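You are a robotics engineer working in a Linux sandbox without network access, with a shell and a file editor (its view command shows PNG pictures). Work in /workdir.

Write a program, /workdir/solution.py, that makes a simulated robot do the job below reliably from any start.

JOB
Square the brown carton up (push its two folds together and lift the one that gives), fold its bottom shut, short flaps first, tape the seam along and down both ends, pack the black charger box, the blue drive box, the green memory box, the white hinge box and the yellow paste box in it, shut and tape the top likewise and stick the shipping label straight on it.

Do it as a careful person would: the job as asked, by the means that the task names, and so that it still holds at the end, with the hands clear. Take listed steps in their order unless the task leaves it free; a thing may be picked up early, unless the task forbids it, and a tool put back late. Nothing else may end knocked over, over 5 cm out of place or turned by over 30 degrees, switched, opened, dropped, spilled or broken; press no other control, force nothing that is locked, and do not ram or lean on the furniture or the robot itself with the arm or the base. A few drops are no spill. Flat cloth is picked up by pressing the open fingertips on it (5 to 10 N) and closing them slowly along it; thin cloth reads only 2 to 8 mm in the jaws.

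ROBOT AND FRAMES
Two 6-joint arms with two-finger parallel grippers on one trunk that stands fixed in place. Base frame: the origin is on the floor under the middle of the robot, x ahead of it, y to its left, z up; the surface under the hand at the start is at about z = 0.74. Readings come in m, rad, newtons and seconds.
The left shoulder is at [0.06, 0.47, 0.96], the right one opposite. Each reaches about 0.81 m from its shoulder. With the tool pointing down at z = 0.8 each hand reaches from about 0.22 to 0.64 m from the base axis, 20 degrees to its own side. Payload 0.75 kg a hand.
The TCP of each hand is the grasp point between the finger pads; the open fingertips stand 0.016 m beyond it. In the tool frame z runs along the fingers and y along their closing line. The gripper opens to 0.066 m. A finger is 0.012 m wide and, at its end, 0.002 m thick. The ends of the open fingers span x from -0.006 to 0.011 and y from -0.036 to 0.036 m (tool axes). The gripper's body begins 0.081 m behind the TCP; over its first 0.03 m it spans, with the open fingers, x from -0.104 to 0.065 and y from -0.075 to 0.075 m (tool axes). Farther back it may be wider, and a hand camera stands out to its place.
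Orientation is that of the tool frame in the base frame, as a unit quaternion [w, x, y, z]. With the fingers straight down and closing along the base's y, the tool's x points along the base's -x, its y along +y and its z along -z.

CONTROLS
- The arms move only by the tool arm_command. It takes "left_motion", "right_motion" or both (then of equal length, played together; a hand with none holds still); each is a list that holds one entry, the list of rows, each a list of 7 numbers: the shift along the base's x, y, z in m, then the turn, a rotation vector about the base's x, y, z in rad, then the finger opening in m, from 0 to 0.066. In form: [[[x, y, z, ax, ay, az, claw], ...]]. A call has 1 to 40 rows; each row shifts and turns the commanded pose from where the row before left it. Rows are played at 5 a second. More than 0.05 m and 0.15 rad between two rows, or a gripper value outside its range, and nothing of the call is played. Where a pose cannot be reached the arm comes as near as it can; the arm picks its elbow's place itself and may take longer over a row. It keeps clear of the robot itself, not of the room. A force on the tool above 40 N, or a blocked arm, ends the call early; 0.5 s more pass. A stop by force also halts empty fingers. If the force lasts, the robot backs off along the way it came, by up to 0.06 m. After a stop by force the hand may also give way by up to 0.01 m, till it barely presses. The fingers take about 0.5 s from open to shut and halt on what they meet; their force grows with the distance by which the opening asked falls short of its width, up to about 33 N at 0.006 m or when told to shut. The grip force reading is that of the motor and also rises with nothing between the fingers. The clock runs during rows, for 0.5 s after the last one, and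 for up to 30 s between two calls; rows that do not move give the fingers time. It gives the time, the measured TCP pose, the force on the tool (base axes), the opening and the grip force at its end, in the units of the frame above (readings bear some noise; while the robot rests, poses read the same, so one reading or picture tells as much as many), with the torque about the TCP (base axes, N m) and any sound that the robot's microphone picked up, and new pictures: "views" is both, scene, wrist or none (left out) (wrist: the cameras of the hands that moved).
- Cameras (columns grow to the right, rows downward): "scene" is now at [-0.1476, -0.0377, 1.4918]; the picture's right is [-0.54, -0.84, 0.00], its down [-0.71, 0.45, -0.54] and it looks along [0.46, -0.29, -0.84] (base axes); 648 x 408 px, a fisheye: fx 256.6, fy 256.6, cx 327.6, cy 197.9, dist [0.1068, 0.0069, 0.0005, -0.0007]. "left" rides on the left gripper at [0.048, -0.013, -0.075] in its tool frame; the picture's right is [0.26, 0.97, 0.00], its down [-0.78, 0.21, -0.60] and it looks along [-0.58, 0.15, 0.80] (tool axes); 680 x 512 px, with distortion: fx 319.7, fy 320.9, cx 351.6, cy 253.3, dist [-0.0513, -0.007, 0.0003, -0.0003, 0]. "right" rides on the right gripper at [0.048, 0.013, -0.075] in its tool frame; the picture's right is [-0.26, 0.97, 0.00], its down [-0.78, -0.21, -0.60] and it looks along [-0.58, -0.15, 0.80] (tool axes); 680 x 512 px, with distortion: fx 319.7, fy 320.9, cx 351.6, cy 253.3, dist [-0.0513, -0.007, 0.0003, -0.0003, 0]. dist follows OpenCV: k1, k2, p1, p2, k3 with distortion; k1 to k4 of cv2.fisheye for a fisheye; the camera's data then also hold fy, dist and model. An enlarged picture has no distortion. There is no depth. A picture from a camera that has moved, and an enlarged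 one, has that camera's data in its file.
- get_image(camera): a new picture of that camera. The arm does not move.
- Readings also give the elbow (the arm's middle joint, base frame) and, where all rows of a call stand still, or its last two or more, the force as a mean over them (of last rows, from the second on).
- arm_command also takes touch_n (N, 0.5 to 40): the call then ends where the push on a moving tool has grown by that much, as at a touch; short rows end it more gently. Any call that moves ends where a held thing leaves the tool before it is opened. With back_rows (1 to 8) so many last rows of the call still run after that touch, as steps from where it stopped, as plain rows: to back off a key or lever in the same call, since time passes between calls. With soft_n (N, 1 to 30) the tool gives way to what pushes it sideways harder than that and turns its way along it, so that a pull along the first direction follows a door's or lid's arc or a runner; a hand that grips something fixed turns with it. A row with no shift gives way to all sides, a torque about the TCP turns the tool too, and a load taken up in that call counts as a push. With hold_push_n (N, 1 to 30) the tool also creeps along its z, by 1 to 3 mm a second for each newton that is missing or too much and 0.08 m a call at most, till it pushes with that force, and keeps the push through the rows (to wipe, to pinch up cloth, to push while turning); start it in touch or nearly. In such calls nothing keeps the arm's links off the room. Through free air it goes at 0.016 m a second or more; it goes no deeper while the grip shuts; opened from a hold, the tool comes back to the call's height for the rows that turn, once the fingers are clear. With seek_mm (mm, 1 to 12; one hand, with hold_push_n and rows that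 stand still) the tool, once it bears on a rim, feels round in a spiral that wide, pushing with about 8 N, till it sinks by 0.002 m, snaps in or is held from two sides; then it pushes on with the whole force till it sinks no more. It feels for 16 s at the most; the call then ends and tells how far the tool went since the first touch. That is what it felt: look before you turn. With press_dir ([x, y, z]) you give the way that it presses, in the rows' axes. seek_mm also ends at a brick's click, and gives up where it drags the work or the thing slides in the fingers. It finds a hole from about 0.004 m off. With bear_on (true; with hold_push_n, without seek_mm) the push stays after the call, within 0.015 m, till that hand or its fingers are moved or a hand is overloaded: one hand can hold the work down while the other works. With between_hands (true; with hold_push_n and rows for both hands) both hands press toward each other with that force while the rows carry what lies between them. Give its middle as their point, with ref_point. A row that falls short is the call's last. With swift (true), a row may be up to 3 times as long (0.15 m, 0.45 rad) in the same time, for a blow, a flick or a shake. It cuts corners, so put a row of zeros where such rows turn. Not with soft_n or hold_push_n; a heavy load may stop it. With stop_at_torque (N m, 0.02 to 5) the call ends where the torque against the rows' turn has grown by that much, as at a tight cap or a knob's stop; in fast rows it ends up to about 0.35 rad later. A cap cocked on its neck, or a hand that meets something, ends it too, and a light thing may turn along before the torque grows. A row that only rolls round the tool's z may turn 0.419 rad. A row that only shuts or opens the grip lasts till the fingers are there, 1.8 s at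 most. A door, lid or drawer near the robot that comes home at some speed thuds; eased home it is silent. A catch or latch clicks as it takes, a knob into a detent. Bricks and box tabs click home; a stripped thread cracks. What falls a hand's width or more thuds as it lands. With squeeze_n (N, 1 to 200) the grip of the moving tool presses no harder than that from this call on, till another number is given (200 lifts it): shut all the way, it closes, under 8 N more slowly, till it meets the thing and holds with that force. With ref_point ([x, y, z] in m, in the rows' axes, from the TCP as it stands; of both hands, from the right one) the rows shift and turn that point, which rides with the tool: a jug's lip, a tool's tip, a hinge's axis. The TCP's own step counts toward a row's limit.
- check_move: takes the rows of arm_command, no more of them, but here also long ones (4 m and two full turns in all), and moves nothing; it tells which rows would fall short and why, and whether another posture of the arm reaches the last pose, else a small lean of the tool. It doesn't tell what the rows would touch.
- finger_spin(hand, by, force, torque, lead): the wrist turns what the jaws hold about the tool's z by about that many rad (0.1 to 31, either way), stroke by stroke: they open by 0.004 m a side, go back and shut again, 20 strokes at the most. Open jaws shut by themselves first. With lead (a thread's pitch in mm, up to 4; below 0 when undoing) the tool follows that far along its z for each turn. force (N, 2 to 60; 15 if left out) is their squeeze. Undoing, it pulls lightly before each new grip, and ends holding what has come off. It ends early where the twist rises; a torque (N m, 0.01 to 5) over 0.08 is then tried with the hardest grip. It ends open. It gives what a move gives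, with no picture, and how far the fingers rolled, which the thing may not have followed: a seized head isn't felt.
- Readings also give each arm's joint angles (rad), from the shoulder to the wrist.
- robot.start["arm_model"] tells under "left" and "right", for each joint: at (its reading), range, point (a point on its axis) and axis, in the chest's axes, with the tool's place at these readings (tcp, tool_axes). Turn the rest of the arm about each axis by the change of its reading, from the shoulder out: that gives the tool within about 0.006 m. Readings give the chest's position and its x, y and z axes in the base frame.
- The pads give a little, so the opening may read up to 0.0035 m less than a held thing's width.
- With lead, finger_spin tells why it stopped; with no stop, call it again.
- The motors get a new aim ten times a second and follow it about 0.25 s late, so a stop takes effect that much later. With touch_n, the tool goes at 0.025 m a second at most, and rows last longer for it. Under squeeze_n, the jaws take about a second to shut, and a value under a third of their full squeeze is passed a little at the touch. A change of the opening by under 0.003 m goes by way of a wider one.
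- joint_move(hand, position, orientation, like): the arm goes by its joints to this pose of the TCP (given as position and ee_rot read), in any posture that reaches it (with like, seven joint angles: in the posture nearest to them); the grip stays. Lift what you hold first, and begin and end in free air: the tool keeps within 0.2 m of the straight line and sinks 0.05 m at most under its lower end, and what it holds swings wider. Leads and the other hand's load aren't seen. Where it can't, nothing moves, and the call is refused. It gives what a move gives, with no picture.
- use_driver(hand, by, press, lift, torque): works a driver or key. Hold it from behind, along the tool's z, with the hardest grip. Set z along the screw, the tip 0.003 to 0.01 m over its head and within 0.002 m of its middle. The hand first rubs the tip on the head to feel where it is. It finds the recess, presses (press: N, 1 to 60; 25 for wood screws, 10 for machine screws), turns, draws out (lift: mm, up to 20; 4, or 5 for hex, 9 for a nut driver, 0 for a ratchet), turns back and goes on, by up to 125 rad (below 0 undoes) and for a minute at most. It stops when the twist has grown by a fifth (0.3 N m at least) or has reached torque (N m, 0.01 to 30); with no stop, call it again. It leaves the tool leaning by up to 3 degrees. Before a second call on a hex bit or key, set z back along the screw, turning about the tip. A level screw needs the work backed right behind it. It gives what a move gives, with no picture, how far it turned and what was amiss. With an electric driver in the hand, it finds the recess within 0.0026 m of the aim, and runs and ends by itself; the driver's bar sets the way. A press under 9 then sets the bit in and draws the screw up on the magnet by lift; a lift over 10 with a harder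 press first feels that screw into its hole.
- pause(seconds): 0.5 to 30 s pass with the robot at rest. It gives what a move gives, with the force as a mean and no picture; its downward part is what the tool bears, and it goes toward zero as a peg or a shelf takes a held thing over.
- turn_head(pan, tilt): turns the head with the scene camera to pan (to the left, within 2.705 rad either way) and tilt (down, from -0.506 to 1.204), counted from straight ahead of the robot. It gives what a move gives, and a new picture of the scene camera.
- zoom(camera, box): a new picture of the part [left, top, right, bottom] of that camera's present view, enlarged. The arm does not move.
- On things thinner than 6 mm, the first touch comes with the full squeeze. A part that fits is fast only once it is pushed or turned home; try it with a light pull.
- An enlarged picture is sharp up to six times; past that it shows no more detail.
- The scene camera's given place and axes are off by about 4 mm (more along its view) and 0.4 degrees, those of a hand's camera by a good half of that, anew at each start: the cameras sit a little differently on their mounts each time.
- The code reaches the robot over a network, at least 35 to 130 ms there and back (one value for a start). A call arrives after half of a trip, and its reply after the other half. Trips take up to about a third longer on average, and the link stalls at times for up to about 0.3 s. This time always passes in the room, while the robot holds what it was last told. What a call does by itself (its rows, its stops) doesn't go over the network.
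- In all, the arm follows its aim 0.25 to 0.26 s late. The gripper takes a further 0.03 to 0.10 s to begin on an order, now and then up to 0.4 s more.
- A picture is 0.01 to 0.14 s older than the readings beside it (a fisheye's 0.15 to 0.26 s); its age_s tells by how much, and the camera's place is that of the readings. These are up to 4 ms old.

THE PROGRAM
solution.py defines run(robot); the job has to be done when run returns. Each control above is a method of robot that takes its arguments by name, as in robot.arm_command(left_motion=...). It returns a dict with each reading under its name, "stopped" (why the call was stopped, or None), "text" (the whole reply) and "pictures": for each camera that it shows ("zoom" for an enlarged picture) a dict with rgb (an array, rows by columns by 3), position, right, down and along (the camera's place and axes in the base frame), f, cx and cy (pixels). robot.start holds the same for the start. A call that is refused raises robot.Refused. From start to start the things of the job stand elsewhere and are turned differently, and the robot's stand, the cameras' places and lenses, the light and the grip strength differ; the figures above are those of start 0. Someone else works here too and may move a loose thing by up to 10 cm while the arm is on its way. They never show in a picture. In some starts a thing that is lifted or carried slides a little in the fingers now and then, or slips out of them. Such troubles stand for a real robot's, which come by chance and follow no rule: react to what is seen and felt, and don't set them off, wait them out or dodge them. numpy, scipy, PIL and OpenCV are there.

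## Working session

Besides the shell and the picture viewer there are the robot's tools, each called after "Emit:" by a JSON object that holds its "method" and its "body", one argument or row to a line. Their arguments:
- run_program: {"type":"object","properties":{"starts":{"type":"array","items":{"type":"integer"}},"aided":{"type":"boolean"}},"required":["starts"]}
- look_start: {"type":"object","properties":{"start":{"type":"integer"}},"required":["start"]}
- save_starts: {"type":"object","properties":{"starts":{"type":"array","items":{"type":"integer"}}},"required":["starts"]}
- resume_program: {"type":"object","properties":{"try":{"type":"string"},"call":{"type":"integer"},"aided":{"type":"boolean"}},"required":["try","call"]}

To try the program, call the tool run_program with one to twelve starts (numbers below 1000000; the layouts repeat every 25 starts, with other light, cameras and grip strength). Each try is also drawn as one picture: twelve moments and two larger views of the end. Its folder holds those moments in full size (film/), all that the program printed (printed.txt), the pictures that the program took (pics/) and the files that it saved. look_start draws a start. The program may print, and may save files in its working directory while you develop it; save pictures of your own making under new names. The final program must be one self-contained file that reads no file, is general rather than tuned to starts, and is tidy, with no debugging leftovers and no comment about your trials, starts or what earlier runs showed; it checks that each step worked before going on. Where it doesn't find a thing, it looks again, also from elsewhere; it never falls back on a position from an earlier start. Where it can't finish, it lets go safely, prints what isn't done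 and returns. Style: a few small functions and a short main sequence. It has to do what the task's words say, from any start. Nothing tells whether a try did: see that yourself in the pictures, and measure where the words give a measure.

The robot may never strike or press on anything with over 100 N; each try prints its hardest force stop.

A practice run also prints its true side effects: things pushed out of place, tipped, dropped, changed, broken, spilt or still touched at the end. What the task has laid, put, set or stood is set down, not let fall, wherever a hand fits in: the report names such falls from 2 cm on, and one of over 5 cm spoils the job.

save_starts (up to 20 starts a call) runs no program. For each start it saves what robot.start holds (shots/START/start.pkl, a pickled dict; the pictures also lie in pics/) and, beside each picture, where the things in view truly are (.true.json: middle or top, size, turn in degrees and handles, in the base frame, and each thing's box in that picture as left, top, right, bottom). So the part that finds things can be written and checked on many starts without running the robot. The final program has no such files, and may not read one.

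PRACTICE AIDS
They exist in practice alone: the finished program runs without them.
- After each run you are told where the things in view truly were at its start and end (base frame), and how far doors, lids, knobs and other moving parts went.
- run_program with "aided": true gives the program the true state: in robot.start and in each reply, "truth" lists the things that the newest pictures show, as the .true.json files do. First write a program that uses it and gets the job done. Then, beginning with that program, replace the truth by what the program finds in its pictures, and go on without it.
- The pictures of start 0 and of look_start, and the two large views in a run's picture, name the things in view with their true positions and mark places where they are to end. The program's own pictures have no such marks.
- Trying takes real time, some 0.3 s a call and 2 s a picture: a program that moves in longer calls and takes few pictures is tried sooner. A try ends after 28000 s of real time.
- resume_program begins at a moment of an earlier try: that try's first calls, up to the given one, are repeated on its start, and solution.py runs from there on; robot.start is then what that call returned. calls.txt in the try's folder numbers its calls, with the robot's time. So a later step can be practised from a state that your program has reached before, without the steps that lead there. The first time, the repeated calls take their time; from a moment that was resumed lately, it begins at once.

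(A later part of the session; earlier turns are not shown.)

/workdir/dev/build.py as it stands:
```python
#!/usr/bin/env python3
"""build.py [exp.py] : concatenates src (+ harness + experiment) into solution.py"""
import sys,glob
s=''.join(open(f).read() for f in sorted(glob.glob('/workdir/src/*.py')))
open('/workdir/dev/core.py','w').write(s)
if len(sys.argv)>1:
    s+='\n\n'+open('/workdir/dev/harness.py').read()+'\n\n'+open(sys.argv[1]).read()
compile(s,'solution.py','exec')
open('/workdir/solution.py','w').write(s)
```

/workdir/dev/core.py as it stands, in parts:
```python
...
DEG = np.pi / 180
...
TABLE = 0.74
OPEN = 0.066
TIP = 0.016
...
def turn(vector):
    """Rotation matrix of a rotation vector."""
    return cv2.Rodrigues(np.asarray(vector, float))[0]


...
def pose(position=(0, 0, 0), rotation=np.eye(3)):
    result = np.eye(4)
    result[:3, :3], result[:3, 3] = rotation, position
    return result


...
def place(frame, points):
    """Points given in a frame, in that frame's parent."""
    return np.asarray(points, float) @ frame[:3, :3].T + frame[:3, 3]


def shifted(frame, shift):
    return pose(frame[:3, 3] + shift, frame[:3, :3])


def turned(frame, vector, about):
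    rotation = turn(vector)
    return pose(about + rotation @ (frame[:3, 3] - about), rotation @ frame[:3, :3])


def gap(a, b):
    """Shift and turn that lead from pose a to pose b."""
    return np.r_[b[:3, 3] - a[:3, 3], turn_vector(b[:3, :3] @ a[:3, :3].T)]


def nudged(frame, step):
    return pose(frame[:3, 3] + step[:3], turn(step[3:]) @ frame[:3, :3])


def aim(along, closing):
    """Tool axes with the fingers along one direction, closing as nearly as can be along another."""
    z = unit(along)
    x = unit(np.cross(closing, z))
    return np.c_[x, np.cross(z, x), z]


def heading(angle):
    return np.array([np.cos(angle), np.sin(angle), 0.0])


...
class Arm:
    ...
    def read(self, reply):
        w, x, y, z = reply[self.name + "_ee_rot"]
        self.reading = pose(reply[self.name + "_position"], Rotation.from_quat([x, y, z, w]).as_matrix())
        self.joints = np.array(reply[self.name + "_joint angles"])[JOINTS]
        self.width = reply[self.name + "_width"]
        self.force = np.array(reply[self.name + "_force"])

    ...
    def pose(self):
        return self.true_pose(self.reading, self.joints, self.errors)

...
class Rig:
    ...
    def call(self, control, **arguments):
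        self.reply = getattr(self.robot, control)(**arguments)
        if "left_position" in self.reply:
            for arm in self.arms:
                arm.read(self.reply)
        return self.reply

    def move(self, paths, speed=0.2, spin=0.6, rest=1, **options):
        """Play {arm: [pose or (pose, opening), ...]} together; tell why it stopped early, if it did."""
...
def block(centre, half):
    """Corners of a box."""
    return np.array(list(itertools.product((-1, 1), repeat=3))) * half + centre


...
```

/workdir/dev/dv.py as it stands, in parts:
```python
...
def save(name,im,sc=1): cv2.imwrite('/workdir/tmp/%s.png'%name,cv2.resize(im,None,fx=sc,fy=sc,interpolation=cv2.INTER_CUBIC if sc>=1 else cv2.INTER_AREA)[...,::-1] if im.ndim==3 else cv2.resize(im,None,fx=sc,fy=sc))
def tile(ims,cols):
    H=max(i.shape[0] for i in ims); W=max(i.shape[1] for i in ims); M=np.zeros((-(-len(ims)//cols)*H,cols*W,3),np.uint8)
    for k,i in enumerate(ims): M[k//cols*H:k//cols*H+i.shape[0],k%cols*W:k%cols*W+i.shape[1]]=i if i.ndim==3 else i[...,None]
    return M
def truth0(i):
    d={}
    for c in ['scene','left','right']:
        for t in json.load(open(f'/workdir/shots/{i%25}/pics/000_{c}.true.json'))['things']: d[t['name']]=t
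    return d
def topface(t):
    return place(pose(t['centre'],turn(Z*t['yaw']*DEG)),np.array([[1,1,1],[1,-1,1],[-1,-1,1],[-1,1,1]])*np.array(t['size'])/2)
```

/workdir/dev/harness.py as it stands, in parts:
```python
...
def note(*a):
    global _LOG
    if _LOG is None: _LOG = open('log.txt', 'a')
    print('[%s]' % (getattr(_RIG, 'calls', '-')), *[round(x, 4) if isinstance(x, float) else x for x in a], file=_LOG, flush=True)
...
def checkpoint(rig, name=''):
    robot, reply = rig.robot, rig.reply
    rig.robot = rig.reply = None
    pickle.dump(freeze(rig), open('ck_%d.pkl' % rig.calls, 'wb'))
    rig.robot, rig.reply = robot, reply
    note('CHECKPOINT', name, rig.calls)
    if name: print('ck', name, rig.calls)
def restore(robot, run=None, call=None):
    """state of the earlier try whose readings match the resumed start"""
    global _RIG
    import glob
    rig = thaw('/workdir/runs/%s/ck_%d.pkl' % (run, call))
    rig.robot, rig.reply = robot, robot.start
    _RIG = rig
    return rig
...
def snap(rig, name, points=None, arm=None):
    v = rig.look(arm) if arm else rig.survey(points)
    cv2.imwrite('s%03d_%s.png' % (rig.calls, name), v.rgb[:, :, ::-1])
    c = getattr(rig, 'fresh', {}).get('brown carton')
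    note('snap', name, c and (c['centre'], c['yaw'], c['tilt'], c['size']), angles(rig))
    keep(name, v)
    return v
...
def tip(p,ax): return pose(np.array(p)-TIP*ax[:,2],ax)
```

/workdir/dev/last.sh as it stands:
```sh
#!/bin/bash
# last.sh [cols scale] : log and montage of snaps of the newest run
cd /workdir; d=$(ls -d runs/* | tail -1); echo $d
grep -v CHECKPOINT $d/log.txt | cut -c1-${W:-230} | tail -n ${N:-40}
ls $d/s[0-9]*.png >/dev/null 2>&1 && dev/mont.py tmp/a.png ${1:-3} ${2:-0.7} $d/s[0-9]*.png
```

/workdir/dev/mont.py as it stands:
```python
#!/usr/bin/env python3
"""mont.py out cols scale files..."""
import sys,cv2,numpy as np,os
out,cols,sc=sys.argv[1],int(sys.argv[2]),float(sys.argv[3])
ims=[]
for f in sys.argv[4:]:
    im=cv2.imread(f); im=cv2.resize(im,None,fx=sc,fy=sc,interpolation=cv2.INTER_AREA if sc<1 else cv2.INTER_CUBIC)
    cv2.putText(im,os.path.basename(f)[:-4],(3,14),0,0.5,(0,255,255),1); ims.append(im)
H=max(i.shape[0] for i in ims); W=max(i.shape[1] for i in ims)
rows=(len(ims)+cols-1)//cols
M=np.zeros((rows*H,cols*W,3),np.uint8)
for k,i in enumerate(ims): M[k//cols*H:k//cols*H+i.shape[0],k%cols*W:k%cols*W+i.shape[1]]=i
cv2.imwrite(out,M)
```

View /workdir/start0/pics/000_scene.png

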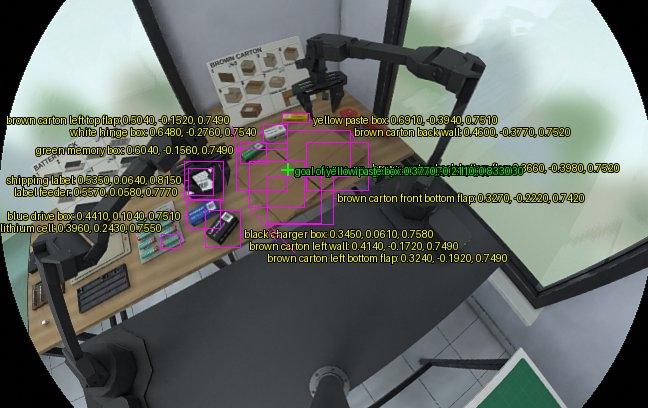

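```bash
cd /workdir; ls runs/012_start19 runs/011_start19; python3 - <<'E'
import sys; sys.path.insert(0,'dev')
from dv import *
for k,t in truth0(19).items(): print(k,{a:b for a,b in t.items() if a not in('name','box')})
E
```

```text
runs/011_start19:
049_R.pkl
051_L.pkl
052_lf.pkl
053_rf.pkl
054_mid.pkl
061_p.pkl
calls.txt
ck_61.pkl
film
film.png
log.txt
pics
printed.txt
raw.pkl
s049_R.png
s051_L.png
s052_lf.png
s053_rf.png
s054_mid.png
s061_p.png
solution.py

runs/012_start19:
051_in.pkl
053_spread.pkl
055_shut.pkl
059_a15.pkl
061_a40.pkl
calls.txt
ck_51.pkl
ck_59.pkl
ck_61.pkl
film
film.png
log.txt
pics
printed.txt
raw.pkl
s051_in.png
s053_spread.png
s055_shut.png
s059_a15.png
s061_a40.png
solution.py
brown carton {'centre': [0.46, -0.025, 0.742], 'size': [0.24, 0.101, 0.004], 'yaw': -90.0, 'tilt': 0, 'foot_top_z': [0.74, 0.743]}
black charger box {'centre': [0.313, 0.214, 0.758], 'size': [0.1, 0.055, 0.036], 'yaw': -87.0, 'tilt': 0, 'foot_top_z': [0.74, 0.776]}
brown carton inside {'top': [0.415, -0.025, 0.833], 'size': [0.228, 0.168], 'yaw': -90.0}
blue drive box {'centre': [0.425, 0.274, 0.751], 'size': [0.105, 0.052, 0.022], 'yaw': 50.0, 'tilt': 0, 'foot_top_z': [0.74, 0.762]}
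green memory box {'centre': [0.642, 0.118, 0.749], 'size': [0.095, 0.042, 0.019], 'yaw': -72.0, 'tilt': 0, 'foot_top_z': [0.74, 0.759]}
white hinge box {'centre': [0.668, -0.095, 0.754], 'size': [0.085, 0.05, 0.028], 'yaw': 164.0, 'tilt': 0, 'foot_top_z': [0.74, 0.768]}
yellow paste box {'centre': [0.648, -0.287, 0.751], 'size': [0.11, 0.032, 0.022], 'yaw': -82.0, 'tilt': 0, 'foot_top_z': [0.74, 0.762]}
shipping label {'centre': [0.558, 0.25, 0.815], 'size': [0.091, 0.12, 0.0], 'yaw': -90.0, 'tilt': 0, 'foot_top_z': [0.815, 0.816]}
brown carton back bottom flap {'centre': [0.364, -0.205, 0.752], 'handles': [[0.326, -0.244, 0.752]], 'moves': 'turns', 'axis': [0.0, -1.0, 0.0], 'pivot': [0.409, -0.205, 0.752], 'now': 0.0, 'shut_open': [90.0, 0.0]}
label feeder {'centre': [0.581, 0.25, 0.777], 'size': [0.12, 0.118, 0.075], 'yaw': -90.0, 'tilt': 0, 'foot_top_z': [0.74, 0.815]}
brown carton back wall {'centre': [0.46, -0.205, 0.752], 'moves': 'turns', 'axis': [-1.0, 0.0, 0.0], 'pivot': [0.46, -0.325, 0.75], 'now': 178.0, 'shut_open': [90.0, 0.0]}
brown carton front bottom flap {'centre': [0.364, -0.025, 0.742], 'handles': [[0.326, 0.014, 0.742]], 'moves': 'turns', 'axis': [0.0, 1.0, 0.0], 'pivot': [0.409, -0.025, 0.742], 'now': 0.0, 'shut_open': [90.0, 0.0]}
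brown carton left bottom flap {'centre': [0.368, 0.005, 0.749], 'handles': [[0.33, -0.024, 0.75]], 'moves': 'turns', 'axis': [0.0, -1.0, 0.03], 'pivot': [0.413, 0.005, 0.749], 'now': 0.0, 'shut_open': [90.0, 0.0]}
lithium cell {'centre': [0.434, 0.393, 0.755], 'size': [0.065, 0.018, 0.018], 'yaw': -90.0, 'tilt': 9, 'foot_top_z': [0.745, 0.766]}
brown carton left wall {'centre': [0.46, 0.005, 0.749], 'moves': 'turns', 'axis': [-1.0, 0.0, 0.0], 'pivot': [0.46, -0.085, 0.75], 'now': 2.0, 'shut_open': [90.0, 0.0]}
```

```bash
cd /workdir; cat > tmp/lay.py <<'E'
import sys; sys.path.insert(0,'dev')
from dv import *
ims=[]
S=380
def px(p): p=np.array(p); return np.round(np.c_[(0.5-p[...,1])*S,(0.82-p[...,0])*S]).astype(np.int32)
cols={'black charger box':(0,0,0),'blue drive box':(0,0,255),'green memory box':(0,160,0),'white hinge box':(255,255,255),'yellow paste box':(255,255,0),'label feeder':(90,90,90),'shipping label':(255,200,255),'lithium cell':(255,0,0)}
for i in range(25):
    T=truth0(i); im=np.full((int(0.68*S),int(1.1*S),3),190,np.uint8)
    for s in (1,-1):
        for r in (0.6,0.75): cv2.circle(im,tuple(int(v) for v in px([[0.06,0.47*s]])[0]),int(r*S),(150,150,200) if s>0 else (200,150,150),1)
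    c=T['brown carton']; F=pose(c['centre'],turn(Z*c['yaw']*DEG))
    cv2.polylines(im,[px(place(F,[[-.12,-.14,0],[.3,-.14,0],[.3,.14,0],[-.12,.14,0]]))],True,(120,70,0),1)
    cv2.polylines(im,[px(place(F,[[-.12,-.05,0],[.12,-.05,0],[.12,.05,0],[-.12,.05,0]]))],True,(120,70,0),2)
    for k,col in cols.items():
        if k in T: cv2.fillPoly(im,[px(topface(T[k]))],col)
    cv2.putText(im,'%d (%.2f,%.2f) %d'%(i,*c['centre'][:2],c['yaw']+90),(3,14),0,0.5,(0,0,0),1)
    cv2.rectangle(im,(0,0),im.shape[1::-1],(0,0,0),1)
    ims.append(im)
save('a',tile(ims,5),0.9)
E
python3 tmp/lay.py
```

```text
Traceback (most recent call last):
  File "/workdir/tmp/lay.py", line 11, in <module>
    c=T['brown carton']; F=pose(c['centre'],turn(Z*c['yaw']*DEG))
      ~^^^^^^^^^^^^^^^^
KeyError: 'brown carton'
```

View /workdir/tmp/a.png

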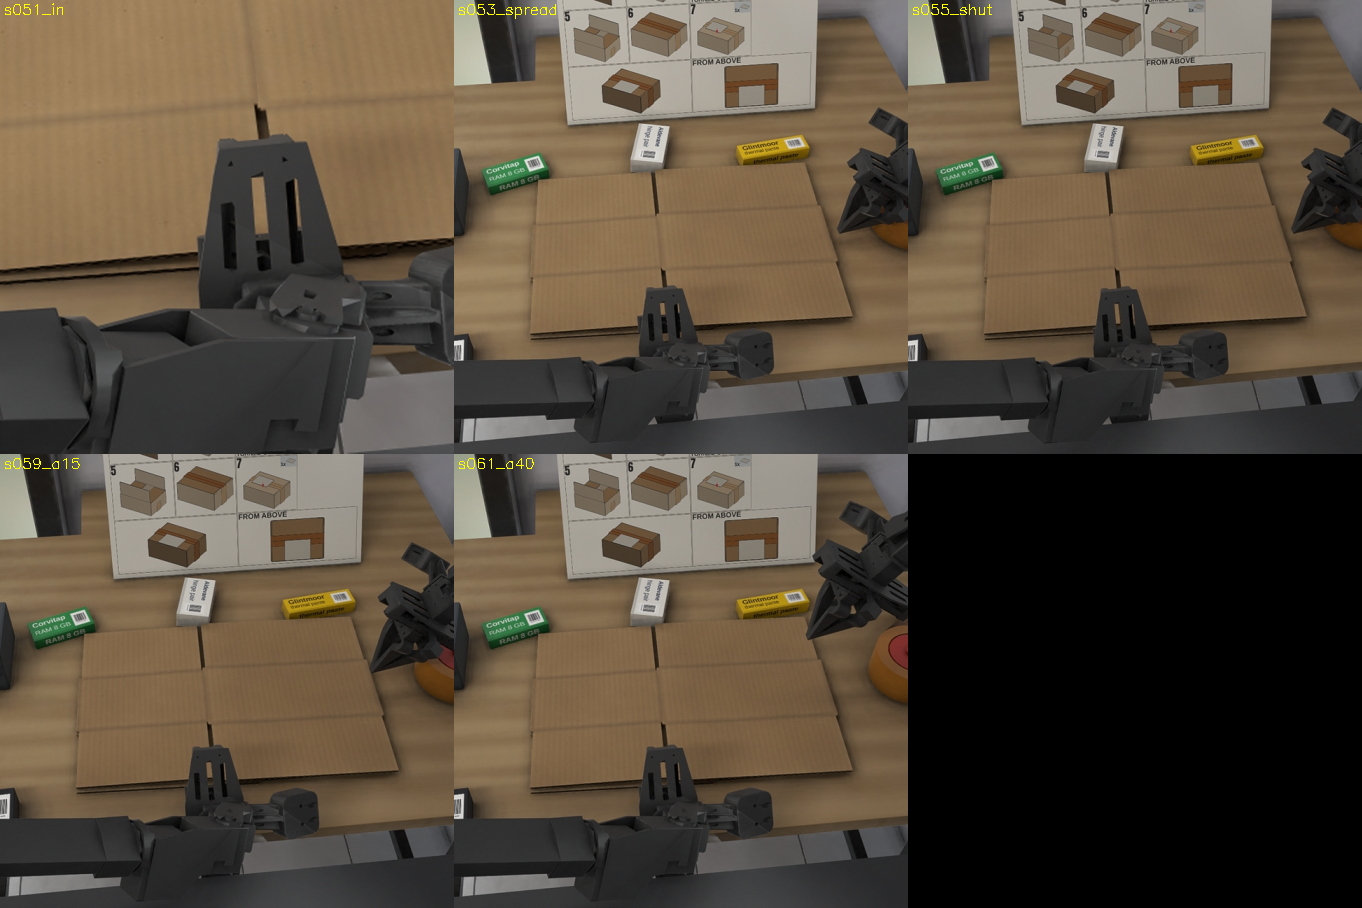

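```bash
cd /workdir; python3 - <<'E'
s=open('tmp/lay.py').read()
s=s.replace("    c=T['brown carton']; F=","    c=T.get('brown carton')\n    if c is None:\n        t=T['brown carton inside']; h=heading((t['yaw']+90)*DEG); c=dict(centre=np.r_[(np.array(t['top'])+0.045*h)[:2],0.742],yaw=t['yaw'])\n    F=")
open('tmp/lay.py','w').write(s)
E
python3 tmp/lay.py
```

```text
(no output)
```

View /workdir/tmp/a.png

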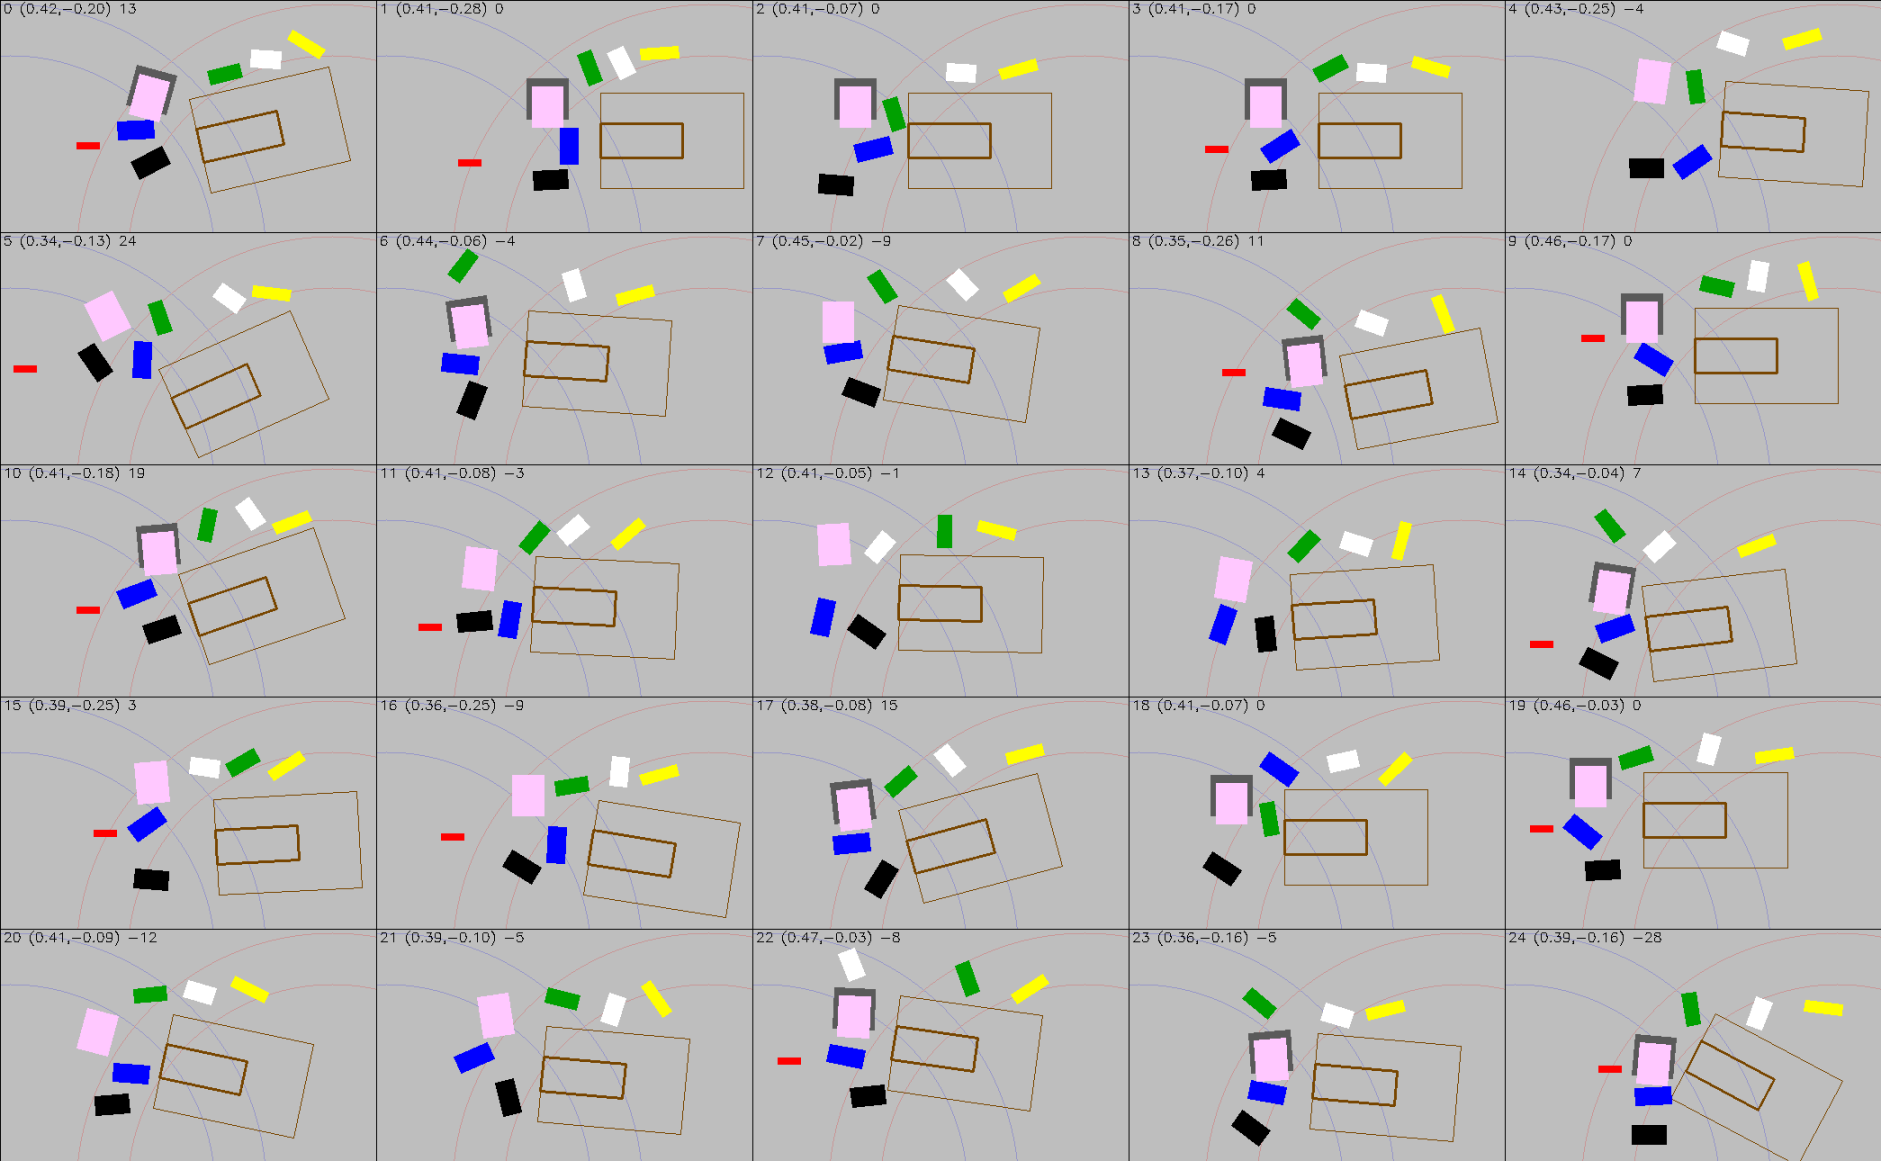

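```bash
cd /workdir; cat >> dev/harness.py <<'E'
def pad(p,ax,side,opening=OPEN):
    """TCP pose that puts the pad's tip of the finger on the tool's side*y at p"""
    return pose(np.array(p)-TIP*ax[:,2]-side*opening/2*ax[:,1],ax)
def settle(rig,arm,T,n=3,tol=0.001):
    for k in range(n):
        g=gap(arm.pose,T)
        if np.linalg.norm(g[:3])<tol: break
        rig.move({arm:[nudged(arm.goal,g)]},rest=2)
E
cat > dev/e.py <<'E'
def run(robot):
    rig=restore(robot,'007_start19',43); L,R=rig.arms
    c=np.array([0.46,-0.025,TABLE]); ALL=block([0.45,-0.1,0.82],[0.14,0.24,0.08])
    aL=aim([0.8,0,-1],Z); aR=aim([0,np.sin(22*DEG),-np.cos(22*DEG)],Y)
    l0=c+[-0.155,-0.03,0]; r0=c+[-0.03,-0.315,0]
    TL,TR=tip(l0+0.1*Z,aL),pad(r0+0.1*Z,aR,-1)
    rig.move({L:[(TL,0),tip(l0+0.015*Z,aL)],R:[TR,pad(r0+0.015*Z,aR,-1)]},rest=3)
    rig.move({L:[tip(l0-0.015*Z,aL)]},speed=0.02,touch_n=3)
    rig.move({R:[pad(r0-0.015*Z,aR,-1)]},speed=0.02,touch_n=3)
    zl=L.pose[2,3]; zr=R.pose[2,3]
    note('tips',place(L.pose,TIP*Z),place(R.pose,TIP*Z-0.033*Y))
    T=pad(c+[-0.03,-0.298,0],aR,-1); T[2,3]=zr+0.002
    rig.move({R:[shifted(R.goal,0.003*Z),T]},speed=0.03); settle(rig,R,T,2)
    T=tip(l0,aL); T[2,3]=zl+0.006
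    settle(rig,L,T)
    rig.move({L:[shifted(L.goal,0.024*X)]},speed=0.02,rest=2)
    rig.move({L:[shifted(L.goal,-0.014*Z)]},speed=0.02,rest=2)
    note('height over table',L.pose[2,3]-zl)
    snap(rig,'in',ALL)
    checkpoint(rig,'in')
    T0=R.goal
    for a0,a1 in((0,8),(8,16),(16,30)):
        rig.move({R:[shifted(T0,0.18*np.array([0,1-np.cos(a*DEG)+0.03,np.sin(a*DEG)])) for a in np.linspace(a0,a1,4)[1:]]},speed=0.05)
        snap(rig,'a%d'%a1,ALL)
        checkpoint(rig)
E
dev/build.py dev/e.py
```

```text
(no output)
```

Emit:
{"method": "resume_program", "body": {
  "try": "007_start19",
  "call": 43,
  "aided": true
}}

```text
start 19: the program ran to its end; ended at 98 s after 18 calls; force stops 0; side effects: sp carton right is still touched; sp carton front bottom is still touched; picture: runs/013_start19/film.png
truly, at the start (base frame, m): brown carton middle [0.46, -0.025, 0.742], turned -90.0 degrees; black charger box middle [0.313, 0.214, 0.758], turned -87.0 degrees; brown carton inside top [0.415, -0.025, 0.833], turned -90.0 degrees; blue drive box middle [0.425, 0.274, 0.751], turned 50.0 degrees; green memory box middle [0.642, 0.118, 0.749], turned -72.0 degrees; white hinge box middle [0.668, -0.095, 0.754], turned 164.0 degrees; yellow paste box middle [0.648, -0.287, 0.751], turned -82.0 degrees; shipping label middle [0.558, 0.25, 0.815], turned -90.0 degrees; brown carton back bottom flap middle [0.364, -0.205, 0.752], turned to 0.0 degrees (shut 90.0, open 0.0); label feeder middle [0.581, 0.25, 0.777], turned -90.0 degrees; brown carton back wall middle [0.46, -0.205, 0.752], turned to 178.0 degrees (shut 90.0, open 0.0); brown carton front bottom flap middle [0.364, -0.025, 0.742], turned to 0.0 degrees (shut 90.0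, open 0.0); brown carton left bottom flap middle [0.368, 0.005, 0.749], turned to 0.0 degrees (shut 90.0, open 0.0); lithium cell middle [0.396, 0.393, 0.755], turned 90.0 degrees; lithium cell middle [0.434, 0.393, 0.755], turned -90.0 degrees; brown carton left wall middle [0.46, 0.005, 0.749], turned to 2.0 degrees (shut 90.0, open 0.0)
truly, at the end (base frame, m): brown carton middle [0.467, -0.021, 0.742], turned -90.0 degrees; black charger box middle [0.313, 0.214, 0.758], turned -87.0 degrees; brown carton inside top [0.423, -0.021, 0.833], turned -90.0 degrees; blue drive box middle [0.425, 0.274, 0.751], turned 50.0 degrees; green memory box middle [0.642, 0.118, 0.749], turned -72.0 degrees; white hinge box middle [0.668, -0.095, 0.754], turned 164.0 degrees; yellow paste box middle [0.648, -0.287, 0.751], turned -82.0 degrees; shipping label middle [0.558, 0.25, 0.815], turned -90.0 degrees; brown carton front bottom flap middle [0.371, -0.021, 0.742], turned to -0.0 degrees (shut 90.0, open 0.0); brown carton right wall middle [0.467, -0.222, 0.784], turned to 28.0 degrees (shut 90.0, open 0.0); brown carton back wall middle [0.467, -0.18, 0.83], turned to 152.0 degrees (shut 90.0, open 0.0); brown carton left bottom flap middle [0.375, 0.02, 0.787], turned to 0.4 degrees (shut 90.0, open 0.0); brown carton right bottom flap middle [0.375, -0.221, 0.784], turned to -0.0 degrees (shut 90.0, open 0.0); brown carton back bottom flap middle [0.371, -0.18, 0.83], turned to 0.0 degrees (shut 90.0, open 0.0); brown carton right top flap middle [0.559, -0.222, 0.784], turned to -0.0 degrees (shut 90.0, open 0.0); brown carton back top flap middle [0.563, -0.18, 0.83], turned to 0.0 degrees (shut 90.0, open 0.0)
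truly, parts that move: brown carton back bottom flap turns from 90 (shut) to 0 (open) degrees: 0 at the start, 0 to 0 on the way, 0 at the end; brown carton back wall turns from 90 (shut) to 0 (open) degrees: 178 at the start, 152 to 178 on the way, 152 at the end; brown carton front bottom flap turns from 90 (shut) to 0 (open) degrees: 0 at the start, -0.1 to 0 on the way, -0 at the end; brown carton left bottom flap turns from 90 (shut) to 0 (open) degrees: 0 at the start, 0 to 0.4 on the way, 0.4 at the end; brown carton left wall turns from 90 (shut) to 0 (open) degrees: 2 at the start, 2 to 28 on the way, 28 at the end; brown carton back top flap turns from 90 (shut) to 0 (open) degrees: 0 at the start, 0 to 0 on the way, 0 at the end; brown carton left top flap turns from 90 (shut) to 0 (open) degrees: 0 at the start, 0 to 0 on the way, 0 at the end; brown carton front top flap turns from 90 (shut) to 0 (open) degrees: 0 at the start, 0 to 0 on the way, 0 at the end
ck in 55
```

```bash
cd /workdir; dev/last.sh 2 0.8
```

```text
runs/013_start19
[44] t77  L p[ 0.295 -0.048  0.767] e[0 7 0] r1.8 F[-1  5  1] w0.0 q[ 1.3  0.9  1.2 -0.7  1.   0.2] R p[ 0.431 -0.318  0.787] e[ 1 -2  5] r0.9 F[1 0 1] w66.1 q[ 0.2  0.4  2.   0.7  0.7 -0.2] 
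[45] t79  L p[ 0.295 -0.049  0.749] e[ 0  6 12] r1.7 F[ 0 -1  1] w0.0 q[ 1.3  1.   1.2 -0.7  1.   0.2] {'touch_n': 3} stopped in row 7 (left hand): touch
[46] t81  R p[ 0.433 -0.317  0.766] e[ 3 -2 14] r1.5 F[-1  0  3] w65.9 q[ 0.2  0.5  2.   0.8  0.6 -0.3] {'touch_n': 3} stopped in row 9 (right hand): touch
[46] tips [ 0.305 -0.049  0.736] [ 0.433 -0.342  0.738]
[47] t83  R p[ 0.429 -0.303  0.767] e[-1 -4 -1] r1.2 F[-4 -2  1] w66.2 q[ 0.2  0.5  2.   0.8  0.6 -0.2] 
[48] t84  R p[ 0.432 -0.299  0.769] e[ 1 -5  0] r1.7 F[-3 -1  2] w66.2 q[ 0.2  0.5  2.   0.7  0.6 -0.2] 
[49] t85  R p[ 0.432 -0.298  0.769] e[ 2 -5  1] r1.9 F[-4 -1  2] w66.2 q[ 0.2  0.5  2.   0.7  0.6 -0.2] 
[50] t86  L p[ 0.298 -0.053  0.757] e[3 8 2] r1.8 F[0 5 1] w0.0 q[ 1.3  1.   1.2 -0.7  1.   0.3] 
[51] t88  L p[ 0.294 -0.055  0.756] e[3 8 3] r1.9 F[-1  6  2] w0.0 q[ 1.3  1.   1.2 -0.7  1.   0.3] 
[52] t89  L p[ 0.294 -0.057  0.756] e[2 5 4] r1.4 F[ 0 -1  2] w0.0 q[ 1.3  1.   1.2 -0.7  1.   0.3] 
[53] t91  L p[ 0.311 -0.058  0.755] e[-5  4  2] r1.6 F[-3  6  2] w0.0 q[ 1.3  1.   1.1 -0.7  1.   0.2] 
[54] t93  L p[ 0.314 -0.06   0.752] e[-2  3 13] r1.0 F[-5 11 14] w0.0 q[ 1.3  1.   1.1 -0.8  1.   0.2] 
[54] height over table 0.0025
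[55] snap in ([0.467, -0.021, 0.742], -90.0, 0, [0.24, 0.101, 0.004]) {'fbf': 0, 'lbf': 0, 'rbf': 0, 'bw': 178, 'bbf': 0, 'btf': 0, 'lw': 2}
[56] t94  R p[ 0.432 -0.3    0.784] e[  2 -14  -9] r2.0 F[ 1 -4 -4] w66.2 q[ 0.2  0.5  2.   0.7  0.7 -0.1] 
[57] snap a8 ([0.467, -0.022, 0.742], -90.0, 0, [0.24, 0.101, 0.004]) {'fbf': 0, 'lbf': 0, 'rbf': 0, 'bw': 173, 'bbf': 0, 'btf': 0, 'lw': 6}
[58] t96  R p[ 0.432 -0.296  0.806] e[  3 -15 -11] r2.0 F[ 0 -4 -3] w66.2 q[ 0.2  0.4  1.9  0.6  0.7 -0.1] 
[59] snap a16 ([0.467, -0.022, 0.742], -90.0, 0, [0.24, 0.101, 0.004]) {'fbf': 0, 'lbf': 0, 'rbf': 0, 'bw': 165, 'bbf': 0, 'btf': 0, 'lw': 14}
[60] t98  R p[ 0.434 -0.281  0.847] e[  5 -17 -11] r2.0 F[ 1 -5 -2] w66.2 q[0.3 0.3 1.9 0.6 0.8 0.1] 
[61] snap a30 ([0.467, -0.021, 0.742], -90.0, 0, [0.24, 0.101, 0.004]) {'fbf': 0, 'bw': 152, 'lbf': 0, 'rbf': 0, 'bbf': 0, 'btf': 0, 'lw': 28}
```

View /workdir/tmp/a.png

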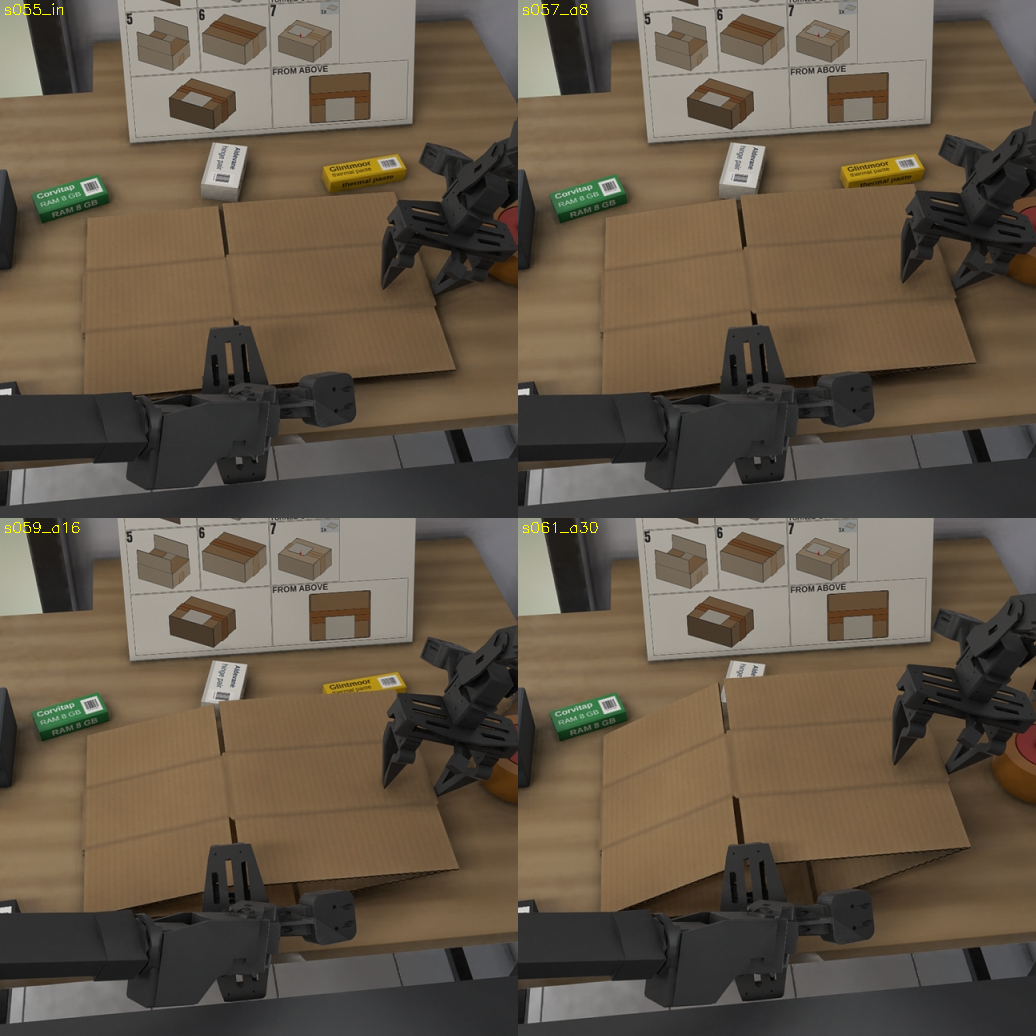

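```bash
cd /workdir
cat > dev/e.py <<'E'
def run(robot):
    rig=restore(robot,'013_start19',61); L,R=rig.arms
    c=np.array([0.467,-0.021,TABLE]); ALL=block([0.45,-0.05,0.84],[0.14,0.24,0.1])
    aR=aim([0,np.sin(22*DEG),-np.cos(22*DEG)],Y)
    rig.move({L:[shifted(L.goal,[-0.03,0,0.05])]},speed=0.1)
    snap(rig,'Loff',ALL)
    aL=aim([0,-0.8,-1],Y); l0=c+[0,0.135,0.002]
    rig.move({L:[shifted(L.goal,[0,0.05,0.1]),tip(l0+[0,0.02,0.12],aL),tip(l0,aL),tip(l0-0.012*Y,aL)]},rest=2)
    B=c+[-0.0,-0.12,0.0035]
    def at(a): return pad(B+0.18*np.array([0,-np.cos(a*DEG),np.sin(a*DEG)])+[0,0.003,-0.009],aR,-1)
    def go(a0,a1): rig.move({R:[at(a) for a in np.linspace(a0,a1,6)[1:]]},speed=0.07,rest=2)
    go(30,60); snap(rig,'a60',ALL); checkpoint(rig)
    rig.move({R:[shifted(R.goal,-0.05*Y)]},rest=3); snap(rig,'a60rel',ALL)
    go(55,90); snap(rig,'a90',ALL); checkpoint(rig)
    rig.move({R:[shifted(R.goal,-0.08*Y)]},rest=3); snap(rig,'a90rel',ALL)
    rig.call('pause',seconds=10); snap(rig,'a90rel2',ALL)
    checkpoint(rig,'rel')
E
dev/build.py dev/e.py
```

```text
(no output)
```

Emit:
{"method": "resume_program", "body": {
  "try": "013_start19",
  "call": 61,
  "aided": true
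}}

```text
start 19: the program ran to its end; ended at 127 s after 13 calls; force stops 0; side effects: none; picture: runs/014_start19/film.png
truly, at the start (base frame, m): brown carton middle [0.46, -0.025, 0.742], turned -90.0 degrees; black charger box middle [0.313, 0.214, 0.758], turned -87.0 degrees; brown carton inside top [0.415, -0.025, 0.833], turned -90.0 degrees; blue drive box middle [0.425, 0.274, 0.751], turned 50.0 degrees; green memory box middle [0.642, 0.118, 0.749], turned -72.0 degrees; white hinge box middle [0.668, -0.095, 0.754], turned 164.0 degrees; yellow paste box middle [0.648, -0.287, 0.751], turned -82.0 degrees; shipping label middle [0.558, 0.25, 0.815], turned -90.0 degrees; brown carton back bottom flap middle [0.364, -0.205, 0.752], turned to 0.0 degrees (shut 90.0, open 0.0); label feeder middle [0.581, 0.25, 0.777], turned -90.0 degrees; brown carton back wall middle [0.46, -0.205, 0.752], turned to 178.0 degrees (shut 90.0, open 0.0); brown carton front bottom flap middle [0.364, -0.025, 0.742], turned to 0.0 degrees (shut 90.0, open 0.0); brown carton left bottom flap middle [0.368, 0.005, 0.749], turned to 0.0 degrees (shut 90.0, open 0.0); lithium cell middle [0.396, 0.393, 0.755], turned 90.0 degrees; lithium cell middle [0.434, 0.393, 0.755], turned -90.0 degrees; brown carton left wall middle [0.46, 0.005, 0.749], turned to 2.0 degrees (shut 90.0, open 0.0)
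truly, at the end (base frame, m): brown carton middle [0.459, 0.001, 0.742], turned -89.0 degrees; black charger box middle [0.313, 0.214, 0.758], turned -87.0 degrees; brown carton inside top [0.415, 0.001, 0.833], turned -89.0 degrees; blue drive box middle [0.425, 0.274, 0.751], turned 50.0 degrees; green memory box middle [0.642, 0.118, 0.749], turned -72.0 degrees; white hinge box middle [0.668, -0.095, 0.754], turned 164.0 degrees; yellow paste box middle [0.648, -0.287, 0.751], turned -82.0 degrees; shipping label middle [0.558, 0.25, 0.815], turned -90.0 degrees; brown carton left wall middle [0.459, 0.031, 0.749], turned to 2.1 degrees (shut 90.0, open 0.0); brown carton left top flap middle [0.551, 0.032, 0.749], turned to 0.0 degrees (shut 90.0, open 0.0); brown carton left bottom flap middle [0.367, 0.03, 0.749], turned to 0.3 degrees (shut 90.0, open 0.0); brown carton front top flap middle [0.556, 0.002, 0.742], turned to 0.1 degrees (shut 90.0, open 0.0); brown carton front bottom flap middle [0.363, 0.0, 0.742], turned to 0.0 degrees (shut 90.0, open 0.0); label feeder middle [0.581, 0.25, 0.777], turned -90.0 degrees; brown carton back wall middle [0.461, -0.179, 0.752], turned to 177.9 degrees (shut 90.0, open 0.0); brown carton back top flap middle [0.558, -0.178, 0.752], turned to 0.0 degrees (shut 90.0, open 0.0)
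truly, parts that move: brown carton back bottom flap turns from 90 (shut) to 0 (open) degrees: 0 at the start, 0 to 0.1 on the way, 0.1 at the end; brown carton back wall turns from 90 (shut) to 0 (open) degrees: 178 at the start, 152 to 178 on the way, 177.9 at the end; brown carton front bottom flap turns from 90 (shut) to 0 (open) degrees: 0 at the start, -0.1 to 0 on the way, 0 at the end; brown carton left bottom flap turns from 90 (shut) to 0 (open) degrees: 0 at the start, 0 to 0.4 on the way, 0.3 at the end; brown carton left wall turns from 90 (shut) to 0 (open) degrees: 2 at the start, 2 to 28 on the way, 2.1 at the end; brown carton back top flap turns from 90 (shut) to 0 (open) degrees: 0 at the start, 0 to 0 on the way, 0 at the end; brown carton left top flap turns from 90 (shut) to 0 (open) degrees: 0 at the start, 0 to 0 on the way, 0 at the end; brown carton front top flap turns from 90 (shut) to 0 (open) degrees: 0 at the start, 0 to 0.1 on the way, 0.1 at the end
ck rel 74
```

```bash
cd /workdir; dev/last.sh 3 0.65
```

```text
runs/014_start19
[62] t100  L p[ 0.289 -0.056  0.779] e[ 2  7 -9] r1.9 F[ 2 -7 -3] w0.0 q[ 1.3  0.9  1.2 -0.7  1.   0.2] 
[63] snap Loff ([0.459, 0.001, 0.742], -89.0, 0, [0.24, 0.101, 0.004]) {'fbf': 0, 'lbf': 0, 'bw': 177, 'rbf': 0, 'bbf': 0, 'btf': 0, 'lw': 2}
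[64] t106  L p[0.462 0.116 0.761] e[-5  4  6] r0.6 F[-3  2  2] w0.0 q[ 0.5  0.8  1.6  1.1  0.7 -0.3] 
[65] t109  R p[ 0.47  -0.208  0.91 ] e[ 3 -4 -7] r1.1 F[-3 -2 -2] w66.1 q[0.4 0.4 1.6 0.5 1.  0.3] 
[66] snap a60 ([0.459, 0.001, 0.742], -89.0, 0, [0.24, 0.101, 0.004]) {'lw': 2, 'ltf': 0, 'lbf': 0, 'ftf': 0, 'fbf': 0, 'bw': 177, 'btf': 0}
[67] t111  R p[ 0.475 -0.257  0.91 ] e[ 8 -3 -8] r1.0 F[ 4  2 -1] w66.1 q[0.3 0.4 1.6 0.5 1.  0.2] 
[68] snap a60rel ([0.459, 0.001, 0.742], -89.0, 0, [0.24, 0.101, 0.004]) {'lw': 2, 'ltf': 0, 'lbf': 0, 'ftf': 0, 'fbf': 0, 'bw': 177, 'btf': 0}
[69] t114  R p[ 0.472 -0.119  0.938] e[ 5 -5 -4] r1.5 F[-5 -4 -1] w66.1 q[0.6 0.5 1.3 0.4 1.1 0.5] 
[70] snap a90 ([0.459, 0.001, 0.742], -89.0, 0, [0.24, 0.101, 0.004]) {'lw': 2, 'ltf': 0, 'lbf': 0, 'ftf': 0, 'fbf': 0, 'bw': 177, 'btf': 0}
[71] t116  R p[ 0.475 -0.196  0.932] e[  8  -3 -10] r1.3 F[ 6  2 -1] w66.1 q[0.4 0.4 1.5 0.5 1.1 0.4] 
[72] snap a90rel ([0.459, 0.001, 0.742], -89.0, 0, [0.24, 0.101, 0.004]) {'lw': 2, 'ltf': 0, 'lbf': 0, 'ftf': 0, 'fbf': 0, 'bw': 177, 'btf': 0}
[73] t127  L p[0.463 0.114 0.761] e[-4  2  6] r0.5 F[-1  1  1] w0.0 q[ 0.5  0.8  1.6  1.1  0.7 -0.3] R p[ 0.474 -0.196  0.932] e[ 7 -3 -9] r1.3 F[ 3  2 -1] w66.1 q[0.4 0.4 1.5 0.5 1.1 0.4] {'seconds': 10}
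[74] snap a90rel2 ([0.459, 0.001, 0.742], -89.0, 0, [0.24, 0.101, 0.004]) {'lw': 2, 'ltf': 0, 'lbf': 0, 'ftf': 0, 'fbf': 0, 'bw': 177, 'btf': 0}
```

View /workdir/tmp/a.png

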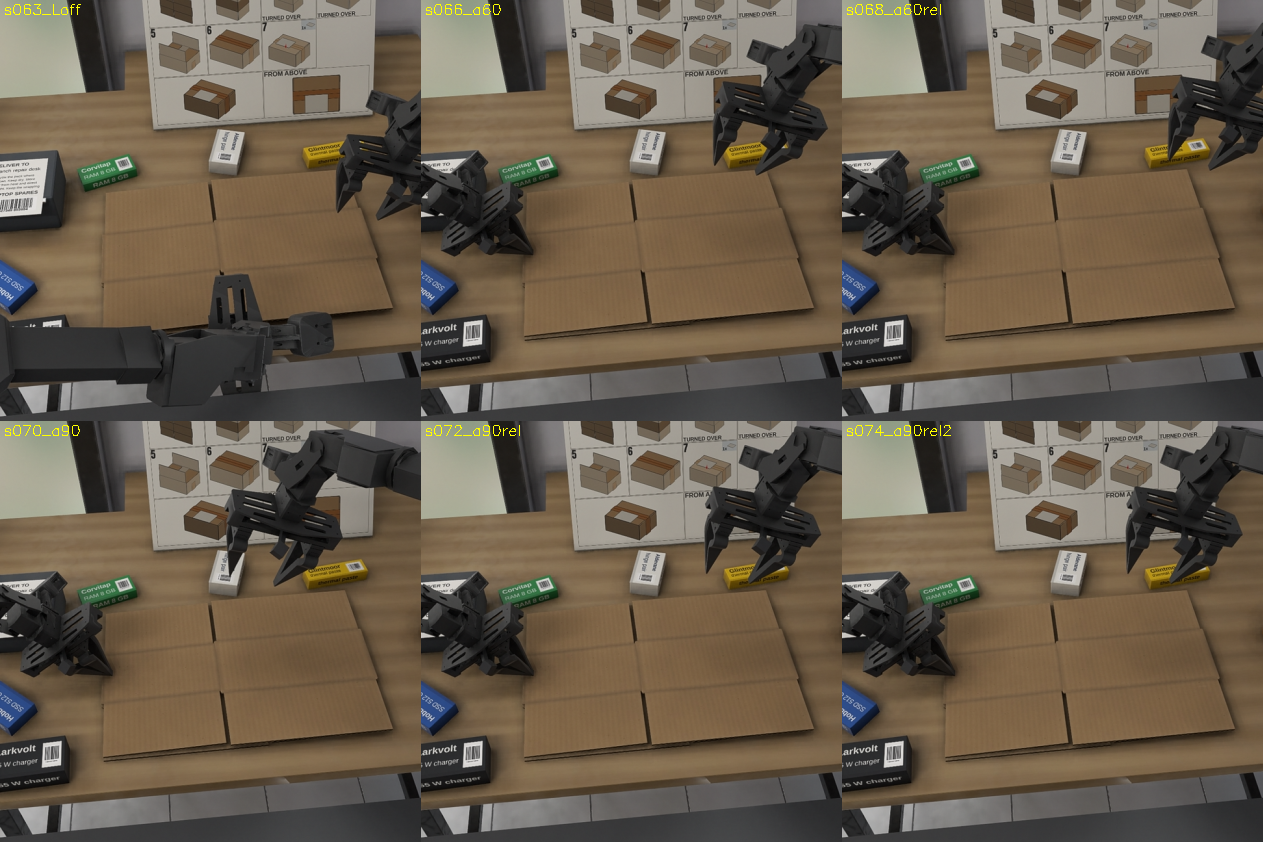

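```bash
cd /workdir
cat > dev/e.py <<'E'
def run(robot):
    rig=restore(robot,'013_start19',61); L,R=rig.arms
    c=np.array([0.467,-0.021,TABLE]); ALL=block([0.45,-0.05,0.84],[0.14,0.24,0.1])
    aR=aim([0,np.sin(22*DEG),-np.cos(22*DEG)],Y)
    rig.move({L:[turned(L.goal,-9*DEG*Y,place(L.pose,TIP*Z))]},spin=0.2)
    snap(rig,'tilt',ALL)
    B=c+[-0.04,-0.12,0.0035]
    def at(a): return pad(B+0.18*np.array([0,-np.cos(a*DEG),np.sin(a*DEG)])+[0,0.003,-0.012],aR,-1)
    def go(a0,a1): rig.move({R:[at(a) for a in np.linspace(a0,a1,6)[1:]]},speed=0.07,rest=2)
    go(30,60); snap(rig,'a60',ALL); checkpoint(rig)
    go(60,90); snap(rig,'a90',ALL); checkpoint(rig)
    go(90,70); snap(rig,'b70',ALL)
    go(70,45); snap(rig,'b45',ALL)
    go(45,110); snap(rig,'a110',ALL); checkpoint(rig)
    go(110,70); snap(rig,'b70',ALL)
    go(70,130); snap(rig,'a130',ALL); checkpoint(rig)
    go(130,70); snap(rig,'b70',ALL); checkpoint(rig)
E
dev/build.py dev/e.py
```

```text
(no output)
```

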